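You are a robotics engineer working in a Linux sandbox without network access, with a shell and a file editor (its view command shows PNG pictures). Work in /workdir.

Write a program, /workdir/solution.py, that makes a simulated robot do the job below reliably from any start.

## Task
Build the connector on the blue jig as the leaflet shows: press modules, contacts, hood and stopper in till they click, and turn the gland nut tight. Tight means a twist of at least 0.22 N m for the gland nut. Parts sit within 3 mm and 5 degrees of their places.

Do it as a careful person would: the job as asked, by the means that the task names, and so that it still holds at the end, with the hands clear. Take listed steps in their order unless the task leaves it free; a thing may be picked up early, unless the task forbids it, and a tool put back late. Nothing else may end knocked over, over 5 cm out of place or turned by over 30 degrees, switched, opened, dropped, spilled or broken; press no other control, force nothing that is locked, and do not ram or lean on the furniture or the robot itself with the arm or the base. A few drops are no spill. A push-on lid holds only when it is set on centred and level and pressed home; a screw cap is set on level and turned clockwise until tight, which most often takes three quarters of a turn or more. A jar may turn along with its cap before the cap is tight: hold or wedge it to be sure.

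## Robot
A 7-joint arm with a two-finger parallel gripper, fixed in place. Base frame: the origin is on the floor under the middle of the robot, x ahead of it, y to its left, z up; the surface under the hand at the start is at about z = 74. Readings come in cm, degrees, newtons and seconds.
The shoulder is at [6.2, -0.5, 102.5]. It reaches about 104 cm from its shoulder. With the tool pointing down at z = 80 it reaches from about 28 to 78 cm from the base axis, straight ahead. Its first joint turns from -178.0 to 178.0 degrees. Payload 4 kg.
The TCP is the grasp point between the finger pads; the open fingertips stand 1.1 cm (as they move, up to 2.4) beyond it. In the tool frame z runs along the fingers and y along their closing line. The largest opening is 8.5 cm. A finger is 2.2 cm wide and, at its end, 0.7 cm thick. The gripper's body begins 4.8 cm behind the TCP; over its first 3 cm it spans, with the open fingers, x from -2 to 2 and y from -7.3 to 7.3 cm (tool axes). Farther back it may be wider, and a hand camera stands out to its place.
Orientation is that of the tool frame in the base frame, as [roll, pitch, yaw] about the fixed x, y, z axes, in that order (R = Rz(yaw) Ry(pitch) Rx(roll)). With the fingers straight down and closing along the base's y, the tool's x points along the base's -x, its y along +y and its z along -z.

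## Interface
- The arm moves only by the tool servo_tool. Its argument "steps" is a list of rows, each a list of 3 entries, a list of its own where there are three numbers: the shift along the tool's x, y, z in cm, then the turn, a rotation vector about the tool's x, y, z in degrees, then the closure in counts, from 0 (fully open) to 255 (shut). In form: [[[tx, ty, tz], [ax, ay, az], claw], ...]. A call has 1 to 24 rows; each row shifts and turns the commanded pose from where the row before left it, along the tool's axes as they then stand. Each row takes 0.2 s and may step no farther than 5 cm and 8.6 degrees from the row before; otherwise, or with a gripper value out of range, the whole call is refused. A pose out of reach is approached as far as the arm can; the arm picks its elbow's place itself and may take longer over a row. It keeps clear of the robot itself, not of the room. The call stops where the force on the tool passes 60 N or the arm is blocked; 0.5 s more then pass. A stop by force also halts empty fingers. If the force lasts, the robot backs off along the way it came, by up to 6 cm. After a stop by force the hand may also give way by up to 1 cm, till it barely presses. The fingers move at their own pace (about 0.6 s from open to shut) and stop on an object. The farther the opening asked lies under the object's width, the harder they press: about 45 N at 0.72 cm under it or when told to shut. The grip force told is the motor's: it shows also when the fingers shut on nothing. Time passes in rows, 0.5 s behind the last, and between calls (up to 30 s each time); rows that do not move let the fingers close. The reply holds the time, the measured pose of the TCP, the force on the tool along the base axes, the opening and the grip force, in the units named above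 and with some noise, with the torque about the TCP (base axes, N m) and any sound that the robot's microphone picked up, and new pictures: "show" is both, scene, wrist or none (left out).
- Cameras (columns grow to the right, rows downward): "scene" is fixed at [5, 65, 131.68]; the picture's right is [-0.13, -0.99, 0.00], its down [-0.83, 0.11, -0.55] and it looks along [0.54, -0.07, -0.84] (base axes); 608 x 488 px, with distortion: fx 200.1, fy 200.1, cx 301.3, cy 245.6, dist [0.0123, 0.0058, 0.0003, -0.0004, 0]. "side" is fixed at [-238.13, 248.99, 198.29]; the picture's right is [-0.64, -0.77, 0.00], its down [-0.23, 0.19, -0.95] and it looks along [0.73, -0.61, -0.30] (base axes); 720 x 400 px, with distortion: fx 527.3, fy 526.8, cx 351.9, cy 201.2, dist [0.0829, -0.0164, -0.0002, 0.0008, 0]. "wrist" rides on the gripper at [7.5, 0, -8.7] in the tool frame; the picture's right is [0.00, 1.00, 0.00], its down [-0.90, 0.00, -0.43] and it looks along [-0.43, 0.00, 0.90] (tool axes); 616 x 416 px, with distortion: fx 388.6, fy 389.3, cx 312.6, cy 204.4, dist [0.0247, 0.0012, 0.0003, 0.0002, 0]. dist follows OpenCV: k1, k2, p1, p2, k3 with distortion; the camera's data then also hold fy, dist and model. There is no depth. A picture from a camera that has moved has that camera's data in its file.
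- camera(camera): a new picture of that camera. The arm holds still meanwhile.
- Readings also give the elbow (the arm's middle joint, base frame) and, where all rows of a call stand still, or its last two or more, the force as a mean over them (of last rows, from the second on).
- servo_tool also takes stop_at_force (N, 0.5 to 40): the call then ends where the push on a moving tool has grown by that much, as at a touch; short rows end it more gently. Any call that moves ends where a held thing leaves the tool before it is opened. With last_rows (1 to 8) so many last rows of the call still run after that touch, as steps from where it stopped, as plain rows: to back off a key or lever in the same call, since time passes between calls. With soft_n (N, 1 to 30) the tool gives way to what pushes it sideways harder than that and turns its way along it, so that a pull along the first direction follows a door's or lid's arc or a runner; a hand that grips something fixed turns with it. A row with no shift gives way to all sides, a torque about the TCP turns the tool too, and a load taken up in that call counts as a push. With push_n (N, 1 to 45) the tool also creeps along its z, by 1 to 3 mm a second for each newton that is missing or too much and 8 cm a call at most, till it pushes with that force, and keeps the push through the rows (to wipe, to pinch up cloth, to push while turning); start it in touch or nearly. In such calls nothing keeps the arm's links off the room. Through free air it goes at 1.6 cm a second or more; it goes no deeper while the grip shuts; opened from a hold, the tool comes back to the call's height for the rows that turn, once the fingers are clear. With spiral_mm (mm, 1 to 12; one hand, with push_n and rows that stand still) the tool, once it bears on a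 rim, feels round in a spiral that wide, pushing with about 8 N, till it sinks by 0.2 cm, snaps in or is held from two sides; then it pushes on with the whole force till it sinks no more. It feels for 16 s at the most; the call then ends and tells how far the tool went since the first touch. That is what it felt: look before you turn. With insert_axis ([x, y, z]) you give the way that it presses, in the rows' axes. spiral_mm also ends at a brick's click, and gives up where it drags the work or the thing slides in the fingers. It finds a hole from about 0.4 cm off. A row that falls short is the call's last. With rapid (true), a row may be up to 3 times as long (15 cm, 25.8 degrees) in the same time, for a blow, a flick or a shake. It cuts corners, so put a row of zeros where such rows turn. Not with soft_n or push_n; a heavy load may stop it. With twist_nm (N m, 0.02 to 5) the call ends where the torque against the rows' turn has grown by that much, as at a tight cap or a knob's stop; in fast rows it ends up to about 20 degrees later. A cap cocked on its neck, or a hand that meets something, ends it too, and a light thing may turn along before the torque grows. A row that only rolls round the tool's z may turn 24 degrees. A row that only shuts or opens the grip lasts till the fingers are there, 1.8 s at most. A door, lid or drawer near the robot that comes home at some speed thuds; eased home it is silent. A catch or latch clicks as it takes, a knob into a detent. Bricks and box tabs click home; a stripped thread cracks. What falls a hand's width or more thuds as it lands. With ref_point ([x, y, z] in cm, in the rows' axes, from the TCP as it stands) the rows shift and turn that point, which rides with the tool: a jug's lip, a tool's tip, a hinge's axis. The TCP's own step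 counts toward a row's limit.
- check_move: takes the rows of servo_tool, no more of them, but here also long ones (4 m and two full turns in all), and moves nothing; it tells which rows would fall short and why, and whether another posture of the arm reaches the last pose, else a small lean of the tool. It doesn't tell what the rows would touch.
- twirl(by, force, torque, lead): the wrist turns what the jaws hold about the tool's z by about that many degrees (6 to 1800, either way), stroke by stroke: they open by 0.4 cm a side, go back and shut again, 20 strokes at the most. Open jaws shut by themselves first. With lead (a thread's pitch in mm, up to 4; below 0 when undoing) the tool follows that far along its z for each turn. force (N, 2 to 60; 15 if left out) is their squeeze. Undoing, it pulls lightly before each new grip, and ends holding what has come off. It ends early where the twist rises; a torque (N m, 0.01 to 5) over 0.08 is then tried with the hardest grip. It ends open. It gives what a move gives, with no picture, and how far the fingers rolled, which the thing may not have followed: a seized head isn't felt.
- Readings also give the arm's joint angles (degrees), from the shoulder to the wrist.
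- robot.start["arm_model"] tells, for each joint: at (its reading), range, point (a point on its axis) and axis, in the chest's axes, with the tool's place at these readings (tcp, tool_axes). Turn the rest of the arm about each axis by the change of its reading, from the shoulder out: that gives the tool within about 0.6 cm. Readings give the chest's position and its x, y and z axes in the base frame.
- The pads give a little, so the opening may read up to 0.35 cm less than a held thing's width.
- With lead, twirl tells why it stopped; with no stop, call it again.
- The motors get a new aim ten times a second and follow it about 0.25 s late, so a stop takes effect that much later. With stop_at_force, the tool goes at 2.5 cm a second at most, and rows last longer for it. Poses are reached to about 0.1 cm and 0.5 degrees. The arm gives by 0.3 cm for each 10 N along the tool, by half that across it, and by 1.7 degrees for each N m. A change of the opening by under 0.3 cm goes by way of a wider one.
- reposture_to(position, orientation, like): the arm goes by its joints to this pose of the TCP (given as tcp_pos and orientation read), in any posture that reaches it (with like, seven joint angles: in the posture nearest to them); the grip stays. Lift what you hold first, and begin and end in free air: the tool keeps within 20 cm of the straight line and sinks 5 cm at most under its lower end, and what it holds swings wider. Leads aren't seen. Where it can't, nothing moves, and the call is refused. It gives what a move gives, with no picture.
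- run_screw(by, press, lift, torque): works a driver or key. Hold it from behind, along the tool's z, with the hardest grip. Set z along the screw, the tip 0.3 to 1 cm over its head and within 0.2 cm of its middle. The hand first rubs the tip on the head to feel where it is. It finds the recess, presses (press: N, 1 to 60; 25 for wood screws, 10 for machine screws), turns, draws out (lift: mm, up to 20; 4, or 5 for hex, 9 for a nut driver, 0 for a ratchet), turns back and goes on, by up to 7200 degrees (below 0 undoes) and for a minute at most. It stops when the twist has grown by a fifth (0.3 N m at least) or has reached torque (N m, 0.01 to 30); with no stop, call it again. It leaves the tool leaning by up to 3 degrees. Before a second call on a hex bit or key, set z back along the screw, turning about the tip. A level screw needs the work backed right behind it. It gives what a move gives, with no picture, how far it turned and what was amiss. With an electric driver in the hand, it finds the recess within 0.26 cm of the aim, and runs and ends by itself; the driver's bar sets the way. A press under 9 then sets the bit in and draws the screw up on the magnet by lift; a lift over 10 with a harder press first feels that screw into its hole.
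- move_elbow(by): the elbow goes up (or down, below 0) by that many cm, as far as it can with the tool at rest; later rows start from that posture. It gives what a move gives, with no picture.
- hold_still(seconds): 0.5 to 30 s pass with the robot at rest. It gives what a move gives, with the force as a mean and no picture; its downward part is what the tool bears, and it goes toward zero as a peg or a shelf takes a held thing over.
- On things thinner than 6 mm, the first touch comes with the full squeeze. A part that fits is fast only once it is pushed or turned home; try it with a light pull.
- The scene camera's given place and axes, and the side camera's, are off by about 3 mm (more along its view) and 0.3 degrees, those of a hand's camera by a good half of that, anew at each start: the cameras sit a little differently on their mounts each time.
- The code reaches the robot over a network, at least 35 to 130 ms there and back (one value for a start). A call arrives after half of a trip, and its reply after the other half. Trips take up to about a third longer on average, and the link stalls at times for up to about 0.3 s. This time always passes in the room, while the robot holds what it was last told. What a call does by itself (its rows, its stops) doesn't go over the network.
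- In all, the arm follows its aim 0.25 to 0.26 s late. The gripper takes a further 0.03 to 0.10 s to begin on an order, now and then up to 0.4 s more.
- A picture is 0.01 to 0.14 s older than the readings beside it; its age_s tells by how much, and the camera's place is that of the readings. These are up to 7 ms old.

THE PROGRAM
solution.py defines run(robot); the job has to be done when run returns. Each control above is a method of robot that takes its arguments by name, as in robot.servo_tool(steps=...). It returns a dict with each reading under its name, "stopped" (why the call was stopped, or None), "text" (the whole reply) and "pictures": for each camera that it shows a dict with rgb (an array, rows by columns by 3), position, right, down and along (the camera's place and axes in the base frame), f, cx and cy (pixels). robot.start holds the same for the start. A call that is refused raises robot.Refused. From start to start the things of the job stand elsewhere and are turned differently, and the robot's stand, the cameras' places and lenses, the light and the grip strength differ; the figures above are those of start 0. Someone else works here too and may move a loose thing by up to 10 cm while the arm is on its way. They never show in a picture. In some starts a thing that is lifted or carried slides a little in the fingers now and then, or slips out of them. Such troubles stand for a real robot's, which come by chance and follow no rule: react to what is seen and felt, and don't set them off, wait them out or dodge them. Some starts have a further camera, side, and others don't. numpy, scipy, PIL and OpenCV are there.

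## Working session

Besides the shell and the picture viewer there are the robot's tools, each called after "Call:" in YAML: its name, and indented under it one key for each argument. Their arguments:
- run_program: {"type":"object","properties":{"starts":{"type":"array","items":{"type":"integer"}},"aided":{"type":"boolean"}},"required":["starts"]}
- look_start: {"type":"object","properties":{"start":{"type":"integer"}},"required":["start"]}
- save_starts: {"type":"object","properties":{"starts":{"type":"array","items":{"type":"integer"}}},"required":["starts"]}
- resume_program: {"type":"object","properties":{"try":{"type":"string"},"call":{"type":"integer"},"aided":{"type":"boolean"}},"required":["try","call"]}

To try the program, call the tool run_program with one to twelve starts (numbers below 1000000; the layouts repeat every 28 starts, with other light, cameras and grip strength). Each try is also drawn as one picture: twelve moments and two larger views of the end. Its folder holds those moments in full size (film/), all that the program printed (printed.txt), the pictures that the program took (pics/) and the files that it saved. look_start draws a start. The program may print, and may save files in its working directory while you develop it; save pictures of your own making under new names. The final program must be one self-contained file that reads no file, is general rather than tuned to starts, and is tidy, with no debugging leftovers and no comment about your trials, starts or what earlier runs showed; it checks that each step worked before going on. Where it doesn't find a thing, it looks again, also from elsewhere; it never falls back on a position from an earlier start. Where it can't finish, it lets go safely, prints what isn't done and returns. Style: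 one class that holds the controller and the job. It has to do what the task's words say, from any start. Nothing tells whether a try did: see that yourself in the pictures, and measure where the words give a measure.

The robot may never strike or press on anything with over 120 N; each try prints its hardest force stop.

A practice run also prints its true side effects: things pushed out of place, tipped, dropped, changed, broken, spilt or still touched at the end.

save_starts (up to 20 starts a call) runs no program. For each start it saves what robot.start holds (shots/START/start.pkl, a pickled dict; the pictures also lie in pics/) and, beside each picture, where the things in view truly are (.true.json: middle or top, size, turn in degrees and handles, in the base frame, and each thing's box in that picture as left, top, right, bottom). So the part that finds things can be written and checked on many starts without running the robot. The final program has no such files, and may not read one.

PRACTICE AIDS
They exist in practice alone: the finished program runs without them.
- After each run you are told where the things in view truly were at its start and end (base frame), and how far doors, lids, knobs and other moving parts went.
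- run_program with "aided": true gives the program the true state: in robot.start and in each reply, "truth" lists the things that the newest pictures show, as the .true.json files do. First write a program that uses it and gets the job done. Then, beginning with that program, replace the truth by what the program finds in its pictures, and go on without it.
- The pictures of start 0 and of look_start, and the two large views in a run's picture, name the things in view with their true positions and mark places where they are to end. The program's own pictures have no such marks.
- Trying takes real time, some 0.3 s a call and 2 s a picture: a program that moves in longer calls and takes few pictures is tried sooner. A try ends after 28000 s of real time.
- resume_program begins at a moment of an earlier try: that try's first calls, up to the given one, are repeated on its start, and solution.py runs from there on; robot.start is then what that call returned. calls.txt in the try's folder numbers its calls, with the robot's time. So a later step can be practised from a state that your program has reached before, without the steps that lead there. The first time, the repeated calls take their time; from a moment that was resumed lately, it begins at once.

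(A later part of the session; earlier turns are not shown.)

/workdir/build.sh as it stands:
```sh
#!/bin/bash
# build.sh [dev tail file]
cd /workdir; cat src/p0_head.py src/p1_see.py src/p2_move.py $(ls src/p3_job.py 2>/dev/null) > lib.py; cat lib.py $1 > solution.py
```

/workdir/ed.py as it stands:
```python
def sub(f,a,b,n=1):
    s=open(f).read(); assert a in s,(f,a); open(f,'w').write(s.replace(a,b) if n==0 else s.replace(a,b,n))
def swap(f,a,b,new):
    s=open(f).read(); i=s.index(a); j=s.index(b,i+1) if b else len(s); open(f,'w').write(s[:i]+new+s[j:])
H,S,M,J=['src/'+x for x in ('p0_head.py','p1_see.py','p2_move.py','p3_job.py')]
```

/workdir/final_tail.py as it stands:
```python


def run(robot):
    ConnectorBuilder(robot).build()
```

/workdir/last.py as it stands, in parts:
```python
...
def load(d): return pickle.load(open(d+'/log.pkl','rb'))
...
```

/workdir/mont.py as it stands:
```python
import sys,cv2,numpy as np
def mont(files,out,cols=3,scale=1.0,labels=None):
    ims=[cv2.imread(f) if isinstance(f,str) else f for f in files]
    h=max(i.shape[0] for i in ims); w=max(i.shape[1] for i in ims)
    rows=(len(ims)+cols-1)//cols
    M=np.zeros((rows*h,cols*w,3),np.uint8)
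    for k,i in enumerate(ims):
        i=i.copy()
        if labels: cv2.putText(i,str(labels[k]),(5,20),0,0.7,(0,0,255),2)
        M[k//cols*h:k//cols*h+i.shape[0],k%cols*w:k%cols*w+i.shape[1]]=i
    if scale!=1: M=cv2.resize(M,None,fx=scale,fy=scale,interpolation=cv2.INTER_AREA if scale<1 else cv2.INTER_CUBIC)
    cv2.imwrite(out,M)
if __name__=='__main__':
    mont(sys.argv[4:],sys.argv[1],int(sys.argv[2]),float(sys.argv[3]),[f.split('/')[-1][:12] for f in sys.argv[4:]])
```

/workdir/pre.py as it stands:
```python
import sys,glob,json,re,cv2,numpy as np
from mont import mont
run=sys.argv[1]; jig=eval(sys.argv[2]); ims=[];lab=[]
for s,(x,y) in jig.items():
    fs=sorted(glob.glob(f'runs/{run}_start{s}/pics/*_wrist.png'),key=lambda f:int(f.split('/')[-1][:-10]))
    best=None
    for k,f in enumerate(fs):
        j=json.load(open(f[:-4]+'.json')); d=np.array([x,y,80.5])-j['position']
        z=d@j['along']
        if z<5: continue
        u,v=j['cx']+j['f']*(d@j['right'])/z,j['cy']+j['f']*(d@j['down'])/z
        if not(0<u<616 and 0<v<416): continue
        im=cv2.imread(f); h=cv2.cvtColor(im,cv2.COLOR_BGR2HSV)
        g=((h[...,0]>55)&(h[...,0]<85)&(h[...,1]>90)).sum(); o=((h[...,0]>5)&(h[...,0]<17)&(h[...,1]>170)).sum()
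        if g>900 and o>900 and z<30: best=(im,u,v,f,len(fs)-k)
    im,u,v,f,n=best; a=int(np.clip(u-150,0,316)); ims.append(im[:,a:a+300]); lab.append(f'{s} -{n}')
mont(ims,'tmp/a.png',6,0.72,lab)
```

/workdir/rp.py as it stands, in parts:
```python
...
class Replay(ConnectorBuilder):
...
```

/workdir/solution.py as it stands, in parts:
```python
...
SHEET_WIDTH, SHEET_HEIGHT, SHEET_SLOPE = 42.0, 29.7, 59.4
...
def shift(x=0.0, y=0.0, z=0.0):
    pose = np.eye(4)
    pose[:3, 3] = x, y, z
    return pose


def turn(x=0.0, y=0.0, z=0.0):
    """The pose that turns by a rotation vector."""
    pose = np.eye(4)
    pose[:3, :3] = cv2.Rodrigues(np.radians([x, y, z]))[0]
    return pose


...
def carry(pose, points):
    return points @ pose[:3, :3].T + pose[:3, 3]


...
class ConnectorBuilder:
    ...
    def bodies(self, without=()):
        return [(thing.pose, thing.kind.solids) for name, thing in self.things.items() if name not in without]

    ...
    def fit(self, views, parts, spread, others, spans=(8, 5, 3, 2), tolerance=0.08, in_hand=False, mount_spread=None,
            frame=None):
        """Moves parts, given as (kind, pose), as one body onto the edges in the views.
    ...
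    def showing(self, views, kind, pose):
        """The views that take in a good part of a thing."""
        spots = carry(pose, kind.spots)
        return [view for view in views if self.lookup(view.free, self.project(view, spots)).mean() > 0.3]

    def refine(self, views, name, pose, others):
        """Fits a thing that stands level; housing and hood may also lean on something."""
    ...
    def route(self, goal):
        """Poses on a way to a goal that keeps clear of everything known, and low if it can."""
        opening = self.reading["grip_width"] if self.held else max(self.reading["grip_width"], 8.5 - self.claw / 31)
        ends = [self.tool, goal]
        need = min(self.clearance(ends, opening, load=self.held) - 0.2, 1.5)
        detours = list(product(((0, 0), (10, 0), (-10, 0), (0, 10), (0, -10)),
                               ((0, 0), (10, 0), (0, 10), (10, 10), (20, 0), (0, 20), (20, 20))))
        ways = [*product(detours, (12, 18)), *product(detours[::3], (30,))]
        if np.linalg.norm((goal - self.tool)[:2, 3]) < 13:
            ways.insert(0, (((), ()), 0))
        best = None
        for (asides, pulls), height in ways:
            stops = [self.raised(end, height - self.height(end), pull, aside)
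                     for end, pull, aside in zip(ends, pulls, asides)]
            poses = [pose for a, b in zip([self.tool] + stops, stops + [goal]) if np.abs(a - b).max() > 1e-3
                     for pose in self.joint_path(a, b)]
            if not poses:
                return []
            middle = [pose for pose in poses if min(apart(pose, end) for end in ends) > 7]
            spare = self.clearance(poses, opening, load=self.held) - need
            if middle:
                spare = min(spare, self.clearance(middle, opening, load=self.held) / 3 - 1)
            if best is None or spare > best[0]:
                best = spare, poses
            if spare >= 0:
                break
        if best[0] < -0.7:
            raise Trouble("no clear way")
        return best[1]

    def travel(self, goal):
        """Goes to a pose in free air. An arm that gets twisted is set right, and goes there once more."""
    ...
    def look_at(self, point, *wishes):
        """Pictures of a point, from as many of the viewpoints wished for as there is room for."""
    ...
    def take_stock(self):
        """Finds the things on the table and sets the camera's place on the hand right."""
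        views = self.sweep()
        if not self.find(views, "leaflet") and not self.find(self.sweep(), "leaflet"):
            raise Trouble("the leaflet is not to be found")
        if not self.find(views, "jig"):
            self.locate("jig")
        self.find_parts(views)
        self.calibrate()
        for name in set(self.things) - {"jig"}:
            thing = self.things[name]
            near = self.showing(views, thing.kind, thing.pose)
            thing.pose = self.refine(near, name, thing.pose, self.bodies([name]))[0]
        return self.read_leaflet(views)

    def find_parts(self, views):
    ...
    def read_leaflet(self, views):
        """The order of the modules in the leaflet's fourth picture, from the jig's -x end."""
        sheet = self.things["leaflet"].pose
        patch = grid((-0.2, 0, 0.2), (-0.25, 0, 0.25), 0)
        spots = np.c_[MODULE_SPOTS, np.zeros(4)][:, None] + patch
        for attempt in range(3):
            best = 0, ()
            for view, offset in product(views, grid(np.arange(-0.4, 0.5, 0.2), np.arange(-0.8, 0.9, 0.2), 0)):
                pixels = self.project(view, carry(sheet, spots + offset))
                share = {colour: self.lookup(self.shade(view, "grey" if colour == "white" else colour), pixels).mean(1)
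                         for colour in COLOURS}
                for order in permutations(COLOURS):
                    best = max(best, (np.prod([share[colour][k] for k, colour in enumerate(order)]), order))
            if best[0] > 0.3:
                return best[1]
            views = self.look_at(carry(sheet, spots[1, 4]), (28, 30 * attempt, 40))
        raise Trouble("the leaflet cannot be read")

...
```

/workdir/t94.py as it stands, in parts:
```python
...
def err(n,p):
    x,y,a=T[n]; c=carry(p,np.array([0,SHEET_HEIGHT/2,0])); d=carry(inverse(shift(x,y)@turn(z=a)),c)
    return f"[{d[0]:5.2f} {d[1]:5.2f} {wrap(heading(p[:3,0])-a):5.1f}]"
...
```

```bash
cd /workdir && export OMP_NUM_THREADS=1 OPENBLAS_NUM_THREADS=1 && python - <<'EOF'
exec(open('ed.py').read())
sub(J,'''            near = self.showing(views, thing.kind, thing.pose)
            thing.pose = self.refine(near, name, thing.pose, self.bodies([name]))[0]
        return self.read_leaflet(views)
''','''            near, seeds = self.showing(views, thing.kind, thing.pose), [thing.pose]
            if name == "leaflet":  # the lines printed on it may pass for its edges
                foot = thing.pose @ turn(x=-SHEET_SLOPE)
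                seeds = [foot @ turn(z=yaw) @ shift(y=back) @ turn(x=SHEET_SLOPE)
                         for yaw, back in product((0, -2, 2), (0, -1, 1))]
            fits = [self.refine(near, name, seed, self.bodies([name])) for seed in seeds]
            thing.pose = max(fits, key=lambda fit: fit[1])[0]
        return self.read_leaflet(views)
''')
sub(J,'''        for attempt in range(3):
            best = 0, ()
''','''        for swing in (None, 0, 30, 60):
            if swing is not None:
                views = self.look_at(carry(sheet, spots[1, 4]), (28, swing, 40))
            best = 0, ()
''')
sub(J,'''                return best[1]
            views = self.look_at(carry(sheet, spots[1, 4]), (28, 30 * attempt, 40))
''','''                return best[1]
''')
EOF
./build.sh final_tail.py; diff final_v4.py solution.py
cat > t95.py <<'EOF'
from rp import *
exec(open('t94.py').read().split('for n in list')[0])
for n in list(T)[int(sys.argv[1])::2]:
    s=Replay(f"{'049' if n<144 else '050'}_start{n}")
    o=s.take_stock(); print(n,o,s.k,err(n,s.things['leaflet'].pose),len(s.things),flush=True)
EOF
(python t95.py 0 > tmp/o0.txt 2>&1 & python t95.py 1 > tmp/o1.txt 2>&1; wait); sort tmp/o0.txt tmp/o1.txt
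```

```text
1227,1228c1227,1233
<             near = self.showing(views, thing.kind, thing.pose)
<             thing.pose = self.refine(near, name, thing.pose, self.bodies([name]))[0]
---
>             near, seeds = self.showing(views, thing.kind, thing.pose), [thing.pose]
>             if name == "leaflet":  # the lines printed on it may pass for its edges
>                 foot = thing.pose @ turn(x=-SHEET_SLOPE)
>                 seeds = [foot @ turn(z=yaw) @ shift(y=back) @ turn(x=SHEET_SLOPE)
>                          for yaw, back in product((0, -2, 2), (0, -1, 1))]
>             fits = [self.refine(near, name, seed, self.bodies([name])) for seed in seeds]
>             thing.pose = max(fits, key=lambda fit: fit[1])[0]
1260c1265,1267
<         for attempt in range(3):
---
>         for swing in (None, 0, 30, 60):
>             if swing is not None:
>                 views = self.look_at(carry(sheet, spots[1, 4]), (28, swing, 40))
1270d1276
<             views = self.look_at(carry(sheet, spots[1, 4]), (28, 30 * attempt, 40))
132 ('orange', 'white', 'blue', 'green') 9 [ 0.01 -2.43  -0.2] 14
133 ('orange', 'white', 'blue', 'green') 8 [ 0.19 -2.38   0.4] 14
134 ('orange', 'white', 'blue', 'green') 10 [ 0.04 -2.41   0.1] 14
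135 ('orange', 'white', 'blue', 'green') 8 [-0.15 -1.98  -0.0] 14
136 ('orange', 'white', 'blue', 'green') 8 [-0.04 -2.09  -0.1] 14
137 ('orange', 'white', 'blue', 'green') 9 [-0.15 -2.39  -0.2] 14
138 ('orange', 'white', 'blue', 'green') 8 [-0.15 -2.11  -0.0] 14
139 ('orange', 'white', 'blue', 'green') 8 [-0.11 -2.08  -0.0] 14
140 ('orange', 'white', 'blue', 'green') 8 [-0.15 -2.08  -0.1] 14
141 ('orange', 'white', 'blue', 'green') 8 [-0.28 -2.01  -0.3] 13
142 ('orange', 'white', 'blue', 'green') 9 [-0.26 -2.08   0.1] 14
143 ('orange', 'white', 'blue', 'green') 9 [-0.10 -2.12  -0.2] 14
144 ('orange', 'white', 'blue', 'green') 9 [ 0.09 -2.14   0.4] 13
145 ('orange', 'white', 'blue', 'green') 8 [ 0.28 -2.15  -0.0] 14
146 ('orange', 'white', 'blue', 'green') 9 [-0.30 -2.24   0.1] 14
147 ('orange', 'white', 'blue', 'green') 8 [ 0.02 -2.51  -0.5] 14
148 ('orange', 'white', 'blue', 'green') 9 [-0.34 -2.09   0.0] 14
149 ('orange', 'white', 'blue', 'green') 9 [ 0.37 -2.43   0.2] 14
150 ('orange', 'white', 'blue', 'green') 9 [ 0.17 -1.93   0.2] 14
151 ('orange', 'white', 'blue', 'green') 8 [-0.23 -1.95  -0.3] 14
152 ('orange', 'white', 'blue', 'green') 9 [-0.38 -2.04   0.3] 13
153 ('orange', 'white', 'blue', 'green') 9 [ 0.14 -1.98  -0.1] 14
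154 ('orange', 'white', 'blue', 'green') 7 [-0.25 -2.03   0.1] 13
155 ('orange', 'white', 'blue', 'green') 9 [-0.01 -1.97  -0.2] 14
```

```bash
cd /workdir && python - <<'EOF'
exec(open('ed.py').read())
sub(J,"# the lines printed on it may pass for its edges","# a single fit may settle on lines beside its edges")
EOF
./build.sh final_tail.py && cp solution.py final_v5.py && rm -rf src_051 && cp -r src src_051 && awk 'length>120' solution.py | wc -l && python -c "import solution" && python - <<'EOF'
import ast,re
src=open('/workdir/solution.py').read(); t=ast.parse(src)
names=[n.name for n in ast.walk(t) if isinstance(n,(ast.FunctionDef,ast.ClassDef))]+[x.id for n in t.body if isinstance(n,ast.Assign) for g in n.targets for x in ast.walk(g) if isinstance(x,ast.Name)]
print('unused:',[n for n in set(names) if len(re.findall(r'\b'+n+r'\b',src))<2])
print(re.findall(r'open\(|truth|pickle|imwrite|imread',src))
EOF
```

```text
0
unused: ['__init__', 'run']
[]
```

Call:
run_program:
  starts: [156,157,158,159,160,161,162,163,164,165,166,167]

```text
start 156: the program ran to its end; ended at 828 s after 409 calls; force stops 0; side effects: none; picture: runs/051_start156/film.png
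truly, at the start (base frame, cm): connector jig middle [40.2, 20.2, 75.4], turned -69.0 degrees; connector housing middle [63.7, 6.1, 78.1], turned -35.0 degrees; housing gasket middle [58.7, -0.9, 76.5], turned -35.0 degrees; rubber grommet middle [12.1, 66.3, 78.0], turned -41.0 degrees; orange module middle [23.4, 63.5, 79.0], turned -41.0 degrees; white module middle [15.5, 70.3, 79.0], turned -41.0 degrees; power contact middle [12.7, 59.0, 76.7], turned -41.0 degrees; blue module middle [27.4, 60.1, 79.0], turned -41.0 degrees; power contact middle [13.3, 51.7, 76.7], turned -41.0 degrees; power contact middle [16.6, 55.6, 76.7], turned -41.0 degrees; green module middle [19.5, 66.9, 79.0], turned -41.0 degrees; power contact middle [17.2, 48.3, 76.7], turned -41.0 degrees; power contact middle [20.6, 52.2, 76.7], turned -41.0 degrees; connector hood middle [79.1, 13.5, 78.6], turned -83.0 degrees; gland nut middle [18.1, 61.3, 78.0], turned -41.0 degrees; gland stopper middle [23.6, 35.6, 75.3], turned 74.0 degrees
truly, at the end (base frame, cm): connector jig middle [40.3, 20.2, 75.4], turned -69.0 degrees; connector housing middle [40.3, 20.2, 77.3], turned -69.0 degrees; housing gasket middle [40.2, 20.2, 78.1], turned 112.0 degrees; orange module middle [38.5, 24.6, 78.3], turned -68.0 degrees; white module middle [39.7, 21.6, 78.3], turned -68.0 degrees; blue module middle [40.8, 18.7, 78.3], turned -68.0 degrees; green module middle [42.0, 15.8, 78.3], turned -69.0 degrees; connector hood middle [40.3, 20.2, 82.5], turned -69.0 degrees; gland nut middle [40.3, 20.2, 86.8], turned -94.0 degrees; gland stopper middle [40.3, 20.2, 87.9], turned 49.0 degrees; connector leaflet middle [47.8, 40.4, 87.3], turned -45.0 degrees; connector shell rest middle [63.7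, 6.1, 75.1], turned -35.0 degrees
The connector is built.

start 157: the program ran to its end; ended at 784 s after 411 calls; force stops 0; side effects: none; picture: runs/051_start157/film.png
truly, at the start (base frame, cm): connector jig middle [26.4, 26.9, 75.4], turned 113.0 degrees; connector housing middle [65.4, 10.3, 78.1], turned -42.0 degrees; housing gasket middle [59.6, 3.8, 76.5], turned -42.0 degrees; rubber grommet middle [6.8, 58.5, 78.0], turned -43.0 degrees; orange module middle [18.0, 55.3, 79.0], turned -43.0 degrees; white module middle [10.3, 62.3, 79.0], turned -43.0 degrees; power contact middle [7.1, 51.1, 76.7], turned -43.0 degrees; blue module middle [21.8, 51.7, 79.0], turned -43.0 degrees; power contact middle [7.4, 43.8, 76.7], turned -43.0 degrees; power contact middle [10.9, 47.6, 76.7], turned -43.0 degrees; green module middle [14.1, 58.8, 79.0], turned -43.0 degrees; power contact middle [11.2, 40.3, 76.7], turned -43.0 degrees; power contact middle [14.8, 44.1, 76.7], turned -43.0 degrees; connector hood middle [79.4, 19.5, 78.5], turned -31.0 degrees; gland nut middle [10.9, 53.9, 78.0], turned -120.0 degrees; connector parts block middle [10.8, 51.3, 75.6], turned -43.0 degrees
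truly, at the end (base frame, cm): connector jig middle [26.5, 26.9, 75.4], turned 113.0 degrees; connector housing middle [26.5, 26.9, 77.3], turned 113.0 degrees; housing gasket middle [26.4, 26.9, 78.1], turned 113.0 degrees; orange module middle [28.3, 22.5, 78.3], turned -66.0 degrees; white module middle [27.1, 25.4, 78.3], turned -67.0 degrees; blue module middle [25.8, 28.3, 78.3], turned -66.0 degrees; green module middle [24.6, 31.2, 78.3], turned -66.0 degrees; connector hood middle [26.5, 26.9, 82.5], turned 113.0 degrees; gland nut middle [26.5, 26.9, 86.8], turned -171.0 degrees; gland stopper middle [26.5, 26.9, 87.9], turned -26.0 degrees; connector leaflet middle [47.3, 40.2, 87.3], turned -45.0 degrees; connector parts block middle [10.7, 51.3, 75.6], turned -43.0 degrees
The connector is built.

start 158: the program ran to its end; ended at 1031 s after 544 calls; force stops 0; side effects: none; picture: runs/051_start158/film.png
truly, at the start (base frame, cm): connector jig middle [35.3, 31.2, 75.4], turned -60.0 degrees; connector housing middle [56.8, 11.4, 76.6], turned -146.0 degrees; orange module middle [32.3, 62.3, 79.0], turned -48.0 degrees; power contact middle [13.8, 59.7, 76.7], turned -48.0 degrees; white module middle [25.4, 70.0, 79.0], turned -48.0 degrees; power contact middle [17.2, 55.8, 76.7], turned -48.0 degrees; power contact middle [21.1, 59.2, 76.7], turned -48.0 degrees; blue module middle [35.8, 58.4, 79.0], turned -48.0 degrees; power contact middle [20.7, 51.9, 76.7], turned -48.0 degrees; power contact middle [24.6, 55.4, 76.7], turned -48.0 degrees; green module middle [28.9, 66.2, 79.0], turned -48.0 degrees; power contact middle [24.1, 48.0, 76.7], turned -48.0 degrees; power contact middle [28.0, 51.5, 76.7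], turned -48.0 degrees; connector hood middle [77.5, 12.1, 80.2], turned -47.0 degrees; gland nut middle [26.7, 60.8, 78.0], turned -48.0 degrees; connector parts block middle [24.8, 59.0, 75.6], turned -48.0 degrees
truly, at the end (base frame, cm): connector jig middle [35.3, 31.2, 75.4], turned -60.0 degrees; connector housing middle [35.3, 31.2, 77.3], turned -60.0 degrees; housing gasket middle [35.3, 31.2, 78.1], turned -60.0 degrees; white module middle [34.5, 32.6, 78.3], turned -60.0 degrees; blue module middle [36.1, 29.8, 78.3], turned -60.0 degrees; green module middle [37.7, 27.1, 78.3], turned -60.0 degrees; connector hood middle [35.3, 31.2, 82.5], turned 121.0 degrees; gland nut middle [35.3, 31.2, 86.8], turned -92.0 degrees; gland stopper middle [35.3, 31.2, 87.9], turned 170.0 degrees; connector leaflet middle [57.3, 42.3, 87.3], turned -45.0 degrees; connector parts block middle [24.8, 59.0, 75.6], turned -48.0 degrees
The first module does not click: turning the housing round.
The connector is built.

start 159: the program ran to its end; ended at 771 s after 407 calls; force stops 0; side effects: none; picture: runs/051_start159/film.png
truly, at the start (base frame, cm): connector jig middle [39.3, 7.3, 75.4], turned 161.0 degrees; connector housing middle [49.4, -29.1, 78.1], turned -81.0 degrees; housing gasket middle [40.9, -30.4, 76.5], turned -81.0 degrees; rubber grommet middle [47.7, 45.8, 78.0], turned -92.0 degrees; orange module middle [52.4, 35.2, 79.0], turned -92.0 degrees; power contact middle [37.3, 46.2, 76.7], turned -92.0 degrees; power contact middle [42.5, 46.0, 76.7], turned -92.0 degrees; white module middle [52.9, 45.6, 79.0], turned -92.0 degrees; power contact middle [37.1, 41.0, 76.7], turned -92.0 degrees; power contact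 middle [42.3, 40.8, 76.7], turned -92.0 degrees; blue module middle [52.2, 30.0, 79.0], turned -92.0 degrees; power contact middle [36.9, 35.8, 76.7], turned -92.0 degrees; power contact middle [42.1, 35.6, 76.7], turned -92.0 degrees; green module middle [52.7, 40.4, 79.0], turned -92.0 degrees; power contact middle [36.7, 30.6, 76.7], turned -92.0 degrees; power contact middle [41.9, 30.4, 76.7], turned -92.0 degrees
truly, at the end (base frame, cm): connector jig middle [39.3, 7.3, 75.4], turned 161.0 degrees; connector housing middle [39.3, 7.3, 77.3], turned 161.0 degrees; housing gasket middle [39.4, 7.3, 78.1], turned -19.0 degrees; orange module middle [43.8, 5.7, 78.3], turned 161.0 degrees; white module middle [40.8, 6.8, 78.3], turned 161.0 degrees; blue module middle [37.9, 7.8, 78.3], turned 161.0 degrees; green module middle [34.9, 8.9, 78.3], turned 161.0 degrees; connector hood middle [39.3, 7.3, 82.5], turned -19.0 degrees; gland nut middle [39.3, 7.3, 86.8], turned -139.0 degrees; gland stopper middle [39.3, 7.3, 87.9], turned -4.0 degrees; connector leaflet middle [61.9, 5.0, 87.3], turned -90.0 degrees; connector parts block middle [44.7, 38.0, 75.6], turned -92.0 degrees
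The connector is built.

start 160: the program ran to its end; ended at 752 s after 413 calls; force stops 0; side effects: none; picture: runs/051_start160/film.png
truly, at the start (base frame, cm): connector jig middle [22.5, 28.8, 75.4], turned 134.0 degrees; connector housing middle [53.3, 11.9, 78.1], turned -48.0 degrees; housing gasket middle [46.9, 6.1, 76.5], turned -48.0 degrees; rubber grommet middle [3.4, 71.6, 78.0], turned -43.0 degrees; orange module middle [14.5, 68.3, 79.0], turned -43.0 degrees; power contact middle [-3.7, 64.0, 76.7], turned -43.0 degrees; power contact middle [-0.2, 67.8, 76.7], turned -43.0 degrees; white module middle [6.9, 75.4, 79.0], turned -43.0 degrees; power contact middle [0.1, 60.5, 76.7], turned -43.0 degrees; power contact middle [3.6, 64.3, 76.7], turned -43.0 degrees; blue module middle [15.3, 60.3, 79.0], turned 42.0 degrees; power contact middle [3.9, 56.9, 76.7], turned -43.0 degrees; green module middle [10.7, 71.8, 79.0], turned -43.0 degrees; power contact middle [7.6, 53.4, 76.7], turned -43.0 degrees; power contact middle [11.2, 57.1, 76.7], turned -43.0 degrees; connector hood middle [64.6, 25.6, 78.7], turned -5.0 degrees
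truly, at the end (base frame, cm): connector jig middle [22.5, 28.9, 75.4], turned 134.0 degrees; connector housing middle [22.5, 28.9, 77.3], turned 135.0 degrees; housing gasket middle [22.4, 28.9, 78.1], turned 135.0 degrees; orange module middle [25.8, 25.5, 78.3], turned -45.0 degrees; white module middle [23.6, 27.7, 78.3], turned -46.0 degrees; blue module middle [21.4, 30.0, 78.3], turned 134.0 degrees; green module middle [19.2, 32.2, 78.3], turned -45.0 degrees; connector hood middle [22.5, 28.9, 82.5], turned 134.0 degrees; gland nut middle [22.5, 28.9, 86.8], turned -87.0 degrees; gland stopper middle [22.5, 28.9, 87.9], turned -127.0 degrees; connector leaflet middle [40.1, 47.9, 87.3], turned -43.0 degrees
The connector is built.

start 161: the program ran to its end; ended at 759 s after 401 calls; force stops 0; side effects: none; picture: runs/051_start161/film.png
truly, at the start (base frame, cm): connector jig middle [42.6, 8.6, 75.4], turned 179.0 degrees; connector housing middle [54.9, -30.2, 78.1], turned -97.0 degrees; housing gasket middle [46.4, -29.2, 76.5], turned -97.0 degrees; rubber grommet middle [53.3, 47.8, 78.0], turned -84.0 degrees; orange module middle [59.5, 38.0, 79.0], turned -84.0 degrees; power contact middle [42.9, 46.7, 76.7], turned -84.0 degrees; power contact middle [48.1, 47.2, 76.7], turned -84.0 degrees; white module middle [58.4, 48.3, 79.0], turned -84.0 degrees; power contact middle [43.5, 41.5, 76.7], turned -84.0 degrees; power contact middle [48.6, 42.1, 76.7], turned -84.0 degrees; blue module middle [56.5, 32.6, 79.0], turned -33.0 degrees; power contact middle [44.0, 36.3, 76.7], turned -84.0 degrees; power contact middle [49.2, 36.9, 76.7], turned -84.0 degrees; green module middle [59.0, 43.2, 79.0], turned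 -84.0 degrees; power contact middle [44.6, 31.2, 76.7], turned -84.0 degrees; power contact middle [49.7, 31.7, 76.7], turned -84.0 degrees
truly, at the end (base frame, cm): connector jig middle [42.7, 8.6, 75.4], turned 179.0 degrees; connector housing middle [42.7, 8.6, 77.3], turned 179.0 degrees; housing gasket middle [42.7, 8.7, 78.1], turned -1.0 degrees; orange module middle [47.4, 8.6, 78.3], turned 179.0 degrees; white module middle [44.3, 8.6, 78.3], turned 179.0 degrees; blue module middle [41.1, 8.7, 78.3], turned 179.0 degrees; connector hood middle [42.7, 8.6, 82.5], turned -1.0 degrees; gland nut middle [42.7, 8.6, 86.8], turned -128.0 degrees; gland stopper middle [42.7, 8.6, 87.9], turned 3.0 degrees; connector leaflet middle [65.9, 5.1, 87.3], turned -88.0 degrees; connector parts block middle [51.5, 39.7, 75.6], turned -84.0 degrees
The connector is built.

start 162: the program ran to its end; ended at 778 s after 410 calls; force stops 0; side effects: none; picture: runs/051_start162/film.png
truly, at the start (base frame, cm): connector jig middle [45.7, 13.9, 75.4], turned 85.0 degrees; connector housing middle [44.4, -24.9, 78.1], turned -82.0 degrees; housing gasket middle [35.9, -26.1, 76.5], turned -82.0 degrees; orange module middle [52.5, 43.0, 79.0], turned -82.0 degrees; power contact middle [37.2, 51.6, 76.7], turned -79.0 degrees; power contact middle [42.3, 52.5, 76.7], turned -79.0 degrees; white module middle [52.5, 54.5, 79.0], turned -79.0 degrees; power contact middle [38.2, 46.4, 76.7], turned -79.0 degrees; power contact middle [43.3, 47.4, 76.7], turned -79.0 degrees; blue module middle [55.5, 39.1, 79.0], turned -79.0 degrees; power contact middle [39.2, 41.3, 76.7], turned -79.0 degrees; power contact middle [44.3, 42.3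, 76.7], turned -79.0 degrees; green module middle [53.5, 49.4, 79.0], turned -79.0 degrees; power contact middle [40.1, 36.2, 76.7], turned -79.0 degrees; power contact middle [45.2, 37.2, 76.7], turned -79.0 degrees; connector hood middle [42.4, -6.1, 78.0], turned 16.0 degrees
truly, at the end (base frame, cm): connector jig middle [45.7, 13.9, 75.4], turned 85.0 degrees; connector housing middle [45.7, 13.9, 77.3], turned 85.0 degrees; housing gasket middle [45.7, 14.0, 78.1], turned 85.0 degrees; orange module middle [45.4, 9.2, 78.3], turned -95.0 degrees; white module middle [45.6, 12.4, 78.3], turned -94.0 degrees; blue module middle [45.8, 15.5, 78.3], turned -95.0 degrees; green module middle [46.1, 18.6, 78.3], turned -95.0 degrees; connector hood middle [45.7, 13.9, 82.5], turned 85.0 degrees; gland nut middle [45.7, 13.9, 86.8], turned 149.0 degrees; gland stopper middle [45.7, 13.9, 87.9], turned -112.0 degrees; connector leaflet middle [61.9, 10.0, 87.3], turned -90.0 degrees; connector parts block middle [46.4, 45.3, 75.6], turned -79.0 degrees
The connector is built.

start 163: the program ran to its end; ended at 812 s after 414 calls; force stops 0; side effects: none; picture: runs/051_start163/film.png
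truly, at the start (base frame, cm): connector jig middle [40.4, 22.1, 75.4], turned -148.0 degrees; connector housing middle [63.9, 7.4, 78.1], turned -37.0 degrees; housing gasket middle [58.8, 0.5, 76.5], turned -37.0 degrees; orange module middle [29.0, 66.3, 79.0], turned -54.0 degrees; white module middle [22.8, 74.6, 79.0], turned -54.0 degrees; blue module middle [32.1, 62.1, 79.0], turned -54.0 degrees; green module middle [25.9, 70.5, 79.0], turned -54.0 degrees; connector hood middle [78.4, 15.4, 78.0], turned 144.0 degrees; gland nut middle [23.3, 65.3, 78.0], turned -54.0 degrees; connector leaflet middle [50.8, 43.7, 87.3], turned -45.0 degrees; connector shell rest middle [63.9, 7.4, 75.1], turned -37.0 degrees
truly, at the end (base frame, cm): connector jig middle [40.4, 22.2, 75.4], turned -148.0 degrees; connector housing middle [40.4, 22.2, 77.3], turned -148.0 degrees; housing gasket middle [40.4, 22.2, 78.1], turned 32.0 degrees; orange module middle [44.4, 24.7, 78.3], turned -148.0 degrees; white module middle [41.8, 23.0, 78.3], turned 32.0 degrees; blue module middle [39.1, 21.3, 78.3], turned -148.0 degrees; green module middle [36.4, 19.7, 78.3], turned -148.0 degrees; connector hood middle [40.4, 22.2, 82.5], turned -148.0 degrees; gland nut middle [40.4, 22.2, 86.8], turned -120.0 degrees; gland stopper middle [40.4, 22.2, 87.9], turned -173.0 degrees; connector leaflet middle [50.8, 43.7, 87.3], turned -45.0 degrees; connector shell rest middle [63.9, 7.4, 75.1], turned -37.0 degrees
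The connector is built.

start 164: the program ran to its end; ended at 749 s after 404 calls; force stops 0; side effects: none; picture: runs/051_start164/film.png
truly, at the start (base frame, cm): connector jig middle [37.5, -6.8, 75.4], turned 57.0 degrees; connector housing middle [45.5, -37.5, 78.1], turned -90.0 degrees; housing gasket middle [36.9, -37.5, 76.5], turned -90.0 degrees; rubber grommet middle [49.7, 36.1, 78.0], turned -91.0 degrees; orange module middle [54.8, 25.7, 79.0], turned -91.0 degrees; power contact middle [39.3, 36.2, 76.7], turned -91.0 degrees; power contact middle [44.5, 36.2, 76.7], turned -91.0 degrees; white module middle [54.9, 36.1, 79.0], turned -91.0 degrees; power contact middle [39.2, 31.0, 76.7], turned -91.0 degrees; power contact middle [44.4, 31.0, 76.7], turned -91.0 degrees; blue module middle [51.2, 20.1, 79.0], turned 9.0 degrees; power contact middle [39.2, 25.8, 76.7], turned -91.0 degrees; power contact middle [44.4, 25.8, 76.7], turned -91.0 degrees; green module middle [54.8, 30.9, 79.0], turned -91.0 degrees; power contact middle [39.1, 20.6, 76.7], turned -91.0 degrees; power contact middle [44.3, 20.6, 76.7], turned -91.0 degrees
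truly, at the end (base frame, cm): connector jig middle [37.5, -6.8, 75.4], turned 57.0 degrees; connector housing middle [37.5, -6.8, 77.3], turned 57.0 degrees; housing gasket middle [37.5, -6.8, 78.1], turned 57.0 degrees; orange module middle [35.0, -10.8, 78.3], turned -123.0 degrees; white module middle [36.7, -8.1, 78.3], turned -123.0 degrees; blue module middle [38.4, -5.5, 78.3], turned 57.0 degrees; green module middle [40.1, -2.8, 78.3], turned -123.0 degrees; connector hood middle [37.5, -6.8, 82.5], turned -123.0 degrees; gland nut middle [37.5, -6.8, 86.8], turned -151.0 degrees; gland stopper middle [37.5, -6.8, 87.9], turned -31.0 degrees; connector leaflet middle [61.9, -5.0, 87.3], turned -90.0 degrees; connector shell rest middle [45.5, -37.5, 75.1], turned -90.0 degrees
The connector is built.

start 165: the program ran to its end; ended at 783 s after 413 calls; force stops 0; side effects: none; picture: runs/051_start165/film.png
truly, at the start (base frame, cm): connector jig middle [31.5, 38.5, 75.4], turned -45.0 degrees; connector housing middle [60.8, 18.5, 78.1], turned -53.0 degrees; housing gasket middle [53.9, 13.3, 76.5], turned -53.0 degrees; rubber grommet middle [8.5, 74.6, 78.0], turned -48.0 degrees; orange module middle [19.4, 70.3, 79.0], turned -48.0 degrees; power contact middle [0.8, 67.7, 76.7], turned -48.0 degrees; power contact middle [4.7, 71.1, 76.7], turned -48.0 degrees; white module middle [12.4, 78.1, 79.0], turned -48.0 degrees; power contact middle [4.3, 63.8, 76.7], turned -48.0 degrees; power contact middle [8.1, 67.3, 76.7], turned -48.0 degrees; blue module middle [22.8, 66.4, 79.0], turned -48.0 degrees; power contact middle [7.7, 59.9, 76.7], turned -48.0 degrees; power contact middle [11.6, 63.4, 76.7],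 turned -48.0 degrees; green module middle [15.9, 74.2, 79.0], turned -48.0 degrees; power contact middle [11.2, 56.0, 76.7], turned -48.0 degrees; power contact middle [15.1, 59.5, 76.7], turned -48.0 degrees
truly, at the end (base frame, cm): connector jig middle [31.5, 38.6, 75.4], turned -45.0 degrees; connector housing middle [31.5, 38.6, 77.3], turned -45.0 degrees; housing gasket middle [31.4, 38.6, 78.1], turned 135.0 degrees; orange module middle [28.1, 41.9, 78.3], turned -45.0 degrees; white module middle [30.4, 39.7, 78.3], turned -45.0 degrees; blue module middle [32.6, 37.5, 78.3], turned -45.0 degrees; green module middle [34.8, 35.2, 78.3], turned -45.0 degrees; connector hood middle [31.5, 38.6, 82.5], turned 135.0 degrees; gland nut middle [31.5, 38.6, 86.8], turned -90.0 degrees; gland stopper middle [31.5, 38.6, 87.9], turned 26.0 degrees; connector leaflet middle [43.9, 51.1, 87.3], turned -45.0 degrees; connector parts block middle [11.8, 67.0, 75.6], turned -48.0 degrees
The connector is built.

start 166: the program ran to its end; ended at 741 s after 412 calls; force stops 0; side effects: none; picture: runs/051_start166/film.png
truly, at the start (base frame, cm): connector jig middle [34.2, 36.2, 75.4], turned -163.0 degrees; connector housing middle [64.6, 10.6, 78.1], turned -48.0 degrees; housing gasket middle [58.3, 4.8, 76.5], turned -48.0 degrees; rubber grommet middle [14.1, 65.1, 78.0], turned -52.0 degrees; orange module middle [24.6, 60.2, 79.0], turned -52.0 degrees; power contact middle [5.9, 58.7, 76.7], turned -52.0 degrees; power contact middle [10.0, 61.9, 76.7], turned -52.0 degrees; white module middle [18.2, 68.3, 79.0], turned -52.0 degrees; power contact middle [9.1, 54.6, 76.7], turned -52.0 degrees; power contact middle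 [13.2, 57.8, 76.7], turned -52.0 degrees; blue module middle [27.8, 56.1, 79.0], turned -52.0 degrees; power contact middle [12.3, 50.5, 76.7], turned -52.0 degrees; power contact middle [16.4, 53.7, 76.7], turned -52.0 degrees; green module middle [17.9, 61.2, 79.0], turned -69.0 degrees; power contact middle [15.6, 46.4, 76.7], turned -52.0 degrees; power contact middle [19.6, 49.6, 76.7], turned -52.0 degrees
truly, at the end (base frame, cm): connector jig middle [34.3, 36.2, 75.4], turned -163.0 degrees; connector housing middle [34.3, 36.2, 77.3], turned -163.0 degrees; housing gasket middle [34.3, 36.2, 78.1], turned 17.0 degrees; orange module middle [38.8, 37.6, 78.3], turned -163.0 degrees; white module middle [35.8, 36.7, 78.3], turned -163.0 degrees; blue module middle [32.8, 35.7, 78.3], turned -163.0 degrees; green module middle [29.7, 34.8, 78.3], turned -163.0 degrees; connector hood middle [34.3, 36.2, 82.5], turned 17.0 degrees; gland nut middle [34.3, 36.2, 86.8], turned 166.0 degrees; gland stopper middle [34.3, 36.2, 87.9], turned 174.0 degrees; connector leaflet middle [54.4, 47.3, 87.3], turned -45.0 degrees; connector parts block middle [16.9, 57.3, 75.6], turned -52.0 degrees
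The connector is built.

start 167: the program ran to its end; ended at 818 s after 439 calls; force stops 0; side effects: none; picture: runs/051_start167/film.png
truly, at the start (base frame, cm): connector jig middle [40.5, 37.3, 75.4], turned 141.0 degrees; connector housing middle [74.2, 12.7, 78.1], turned -44.0 degrees; housing gasket middle [68.2, 6.6, 76.5], turned -44.0 degrees; rubber grommet middle [21.4, 66.2, 78.0], turned -41.0 degrees; orange module middle [32.7, 63.3, 79.0], turned -41.0 degrees; power contact middle [14.6, 58.3, 76.7], turned -41.0 degrees; power contact middle [18.0, 62.3, 76.7], turned -41.0 degrees; white module middle [24.8, 70.1, 79.0], turned -41.0 degrees; power contact middle [18.6, 54.9, 76.7], turned -41.0 degrees; power contact middle [22.0, 58.9, 76.7], turned -41.0 degrees; blue module middle [36.6, 59.9, 79.0], turned -41.0 degrees; power contact middle [22.5, 51.5, 76.7], turned -41.0 degrees; power contact middle [25.9, 55.5, 76.7], turned -41.0 degrees; green module middle [28.8, 66.7, 79.0], turned -41.0 degrees; power contact middle [26.4, 48.1, 76.7], turned -41.0 degrees; power contact middle [29.8, 52.1, 76.7], turned -41.0 degrees
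truly, at the end (base frame, cm): connector jig middle [40.5, 37.3, 75.4], turned 141.0 degrees; connector housing middle [40.5, 37.3, 77.3], turned 141.0 degrees; housing gasket middle [40.6, 37.3, 78.1], turned -39.0 degrees; orange module middle [44.2, 34.3, 78.3], turned 141.0 degrees; white module middle [41.8, 36.3, 78.3], turned 141.0 degrees; blue module middle [39.3, 38.3, 78.3], turned 141.0 degrees; green module middle [36.9, 40.3, 78.3], turned -39.0 degrees; connector hood middle [40.5, 37.3, 82.5], turned 141.0 degrees; gland nut middle [40.5, 37.3, 86.8], turned -59.0 degrees; gland stopper middle [40.5, 37.3, 87.9], turned 130.0 degrees; connector leaflet middle [61.4, 47.3, 87.3], turned -45.0 degrees; connector parts block middle [25.9, 59.0, 75.6], turned -41.0 degrees
The connector is built.
```

```bash
cd /workdir && cmp solution.py final_v5.py && cmp solution.py runs/051_start167/solution.py && echo same && sed -i 's/g>900 and o>900/g>250 and o>250/; s/h\[...,1\]>170/h[...,1]>140/' pre.py && python pre.py 050 "{144:(45,17.3),145:(33.1,40.4),146:(37.3,32.6),147:(41.1,6),148:(45.5,24.7),149:(38.8,22.8),150:(37.2,-3.8),151:(31.5,38.6),152:(39.1,36.6),153:(29.4,36.2),154:(39,7.7),155:(28.5,34.5)}" && cp tmp/a.png tmp/b.png && python pre.py 051 "{156:(40.3,20.2),157:(26.5,26.9),158:(35.3,31.2),159:(39.3,7.3),160:(22.5,28.9),161:(42.6,8.6),162:(45.7,13.9),163:(40.4,22.2),164:(37.5,-6.8),165:(31.5,38.6),166:(34.2,36.3),167:(40.5,37.3)}" && python - <<'EOF'
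import glob,json,cv2,numpy as np
from mont import mont
J={156:(40.3,20.2),157:(26.5,26.9),158:(35.3,31.2),159:(39.3,7.3),160:(22.5,28.9),161:(42.6,8.6),162:(45.7,13.9),163:(40.4,22.2),164:(37.5,-6.8),165:(31.5,38.6),166:(34.2,36.3),167:(40.5,37.3)}
ims=[];lab=[]
for s,(x,y) in J.items():
    fs=sorted(glob.glob(f'runs/051_start{s}/pics/*_wrist.png'),key=lambda f:int(f.split('/')[-1][:-10])); c=[]
    for f in fs[-14:]:
        j=json.load(open(f[:-4]+'.json')); d=np.array([x,y,87])-j['position']; z=d@j['along']
        u,v=j['cx']+j['f']*(d@j['right'])/z,j['cy']+j['f']*(d@j['down'])/z
        if 5<z<21 and abs(u-310)<40 and 60<v<340: c.append((f,u,v))
    f,u,v=c[-2]; ims.append(cv2.getRectSubPix(cv2.imread(f),(210,210),(float(u),float(v+20)))); lab.append(s)
mont(ims,'tmp/c.png',6,1,lab)
EOF
```

```text
same
```

View /workdir/tmp/a.png

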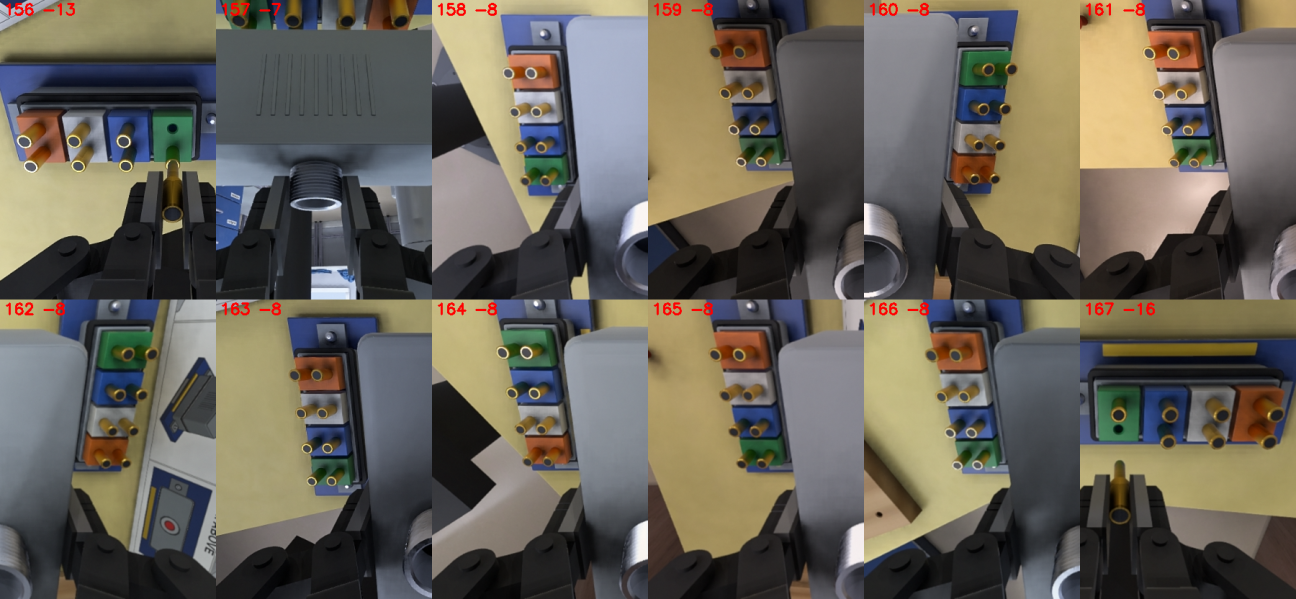

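View /workdir/tmp/b.png

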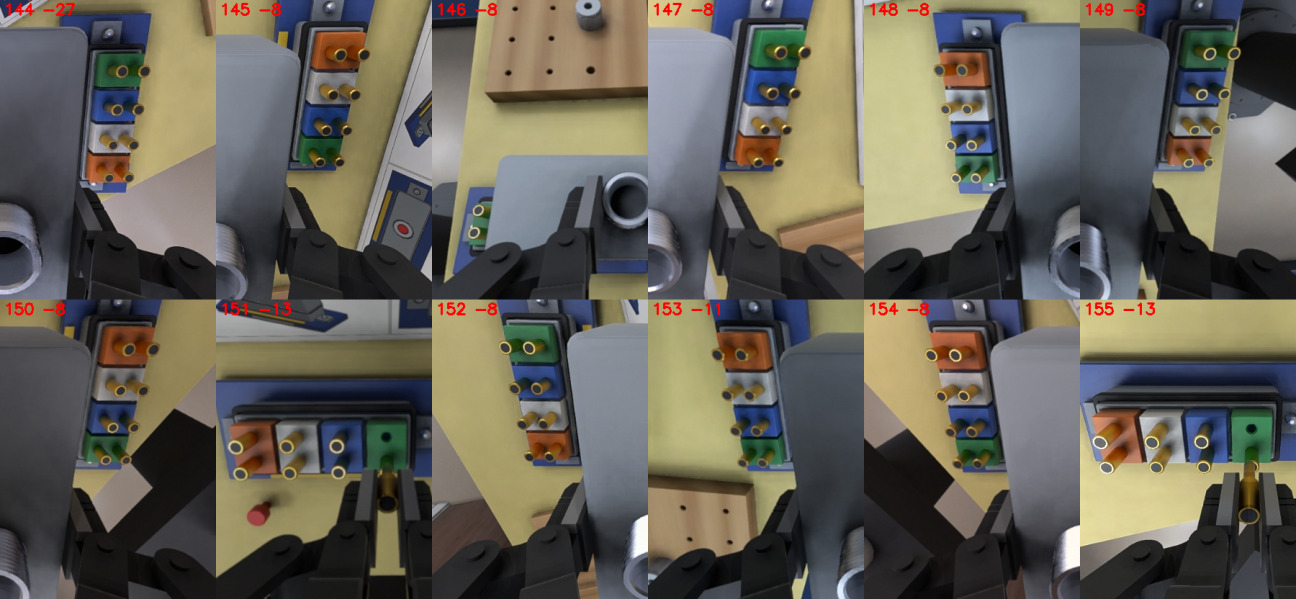

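View /workdir/tmp/c.png

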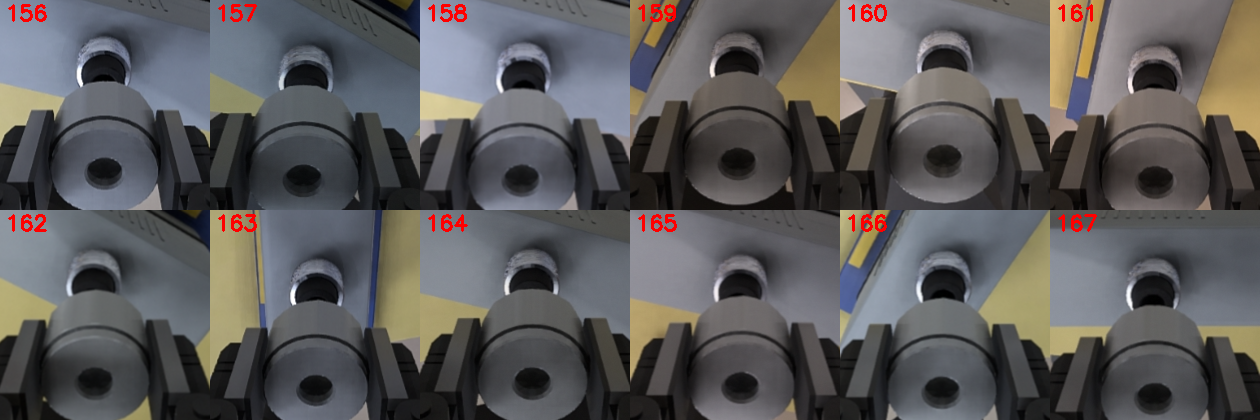

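```bash
cd /workdir && python - <<'EOF'
import glob
from mont import mont
def fs(s): return sorted(glob.glob(f'runs/05[01]_start{s}/pics/*_wrist.png'),key=lambda f:int(f.split('/')[-1][:-10]))
sel=[(156,-8),(157,-8),(167,-11),(146,-13),(151,-8),(155,-8)]+[(144,k) for k in (-25,-24,-23,-22,-21,-19,-16,-12,-8)]
mont([fs(s)[k] for s,k in sel],'tmp/a.png',5,0.42,[f'{s} {k}' for s,k in sel])
EOF
```

```text
(no output)
```

View /workdir/tmp/a.png

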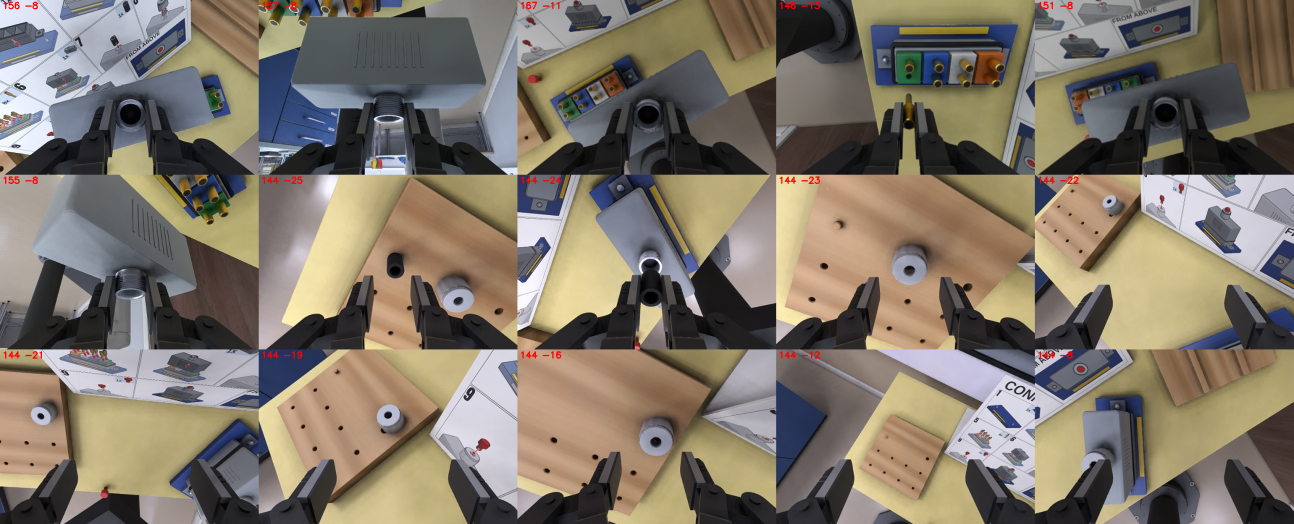

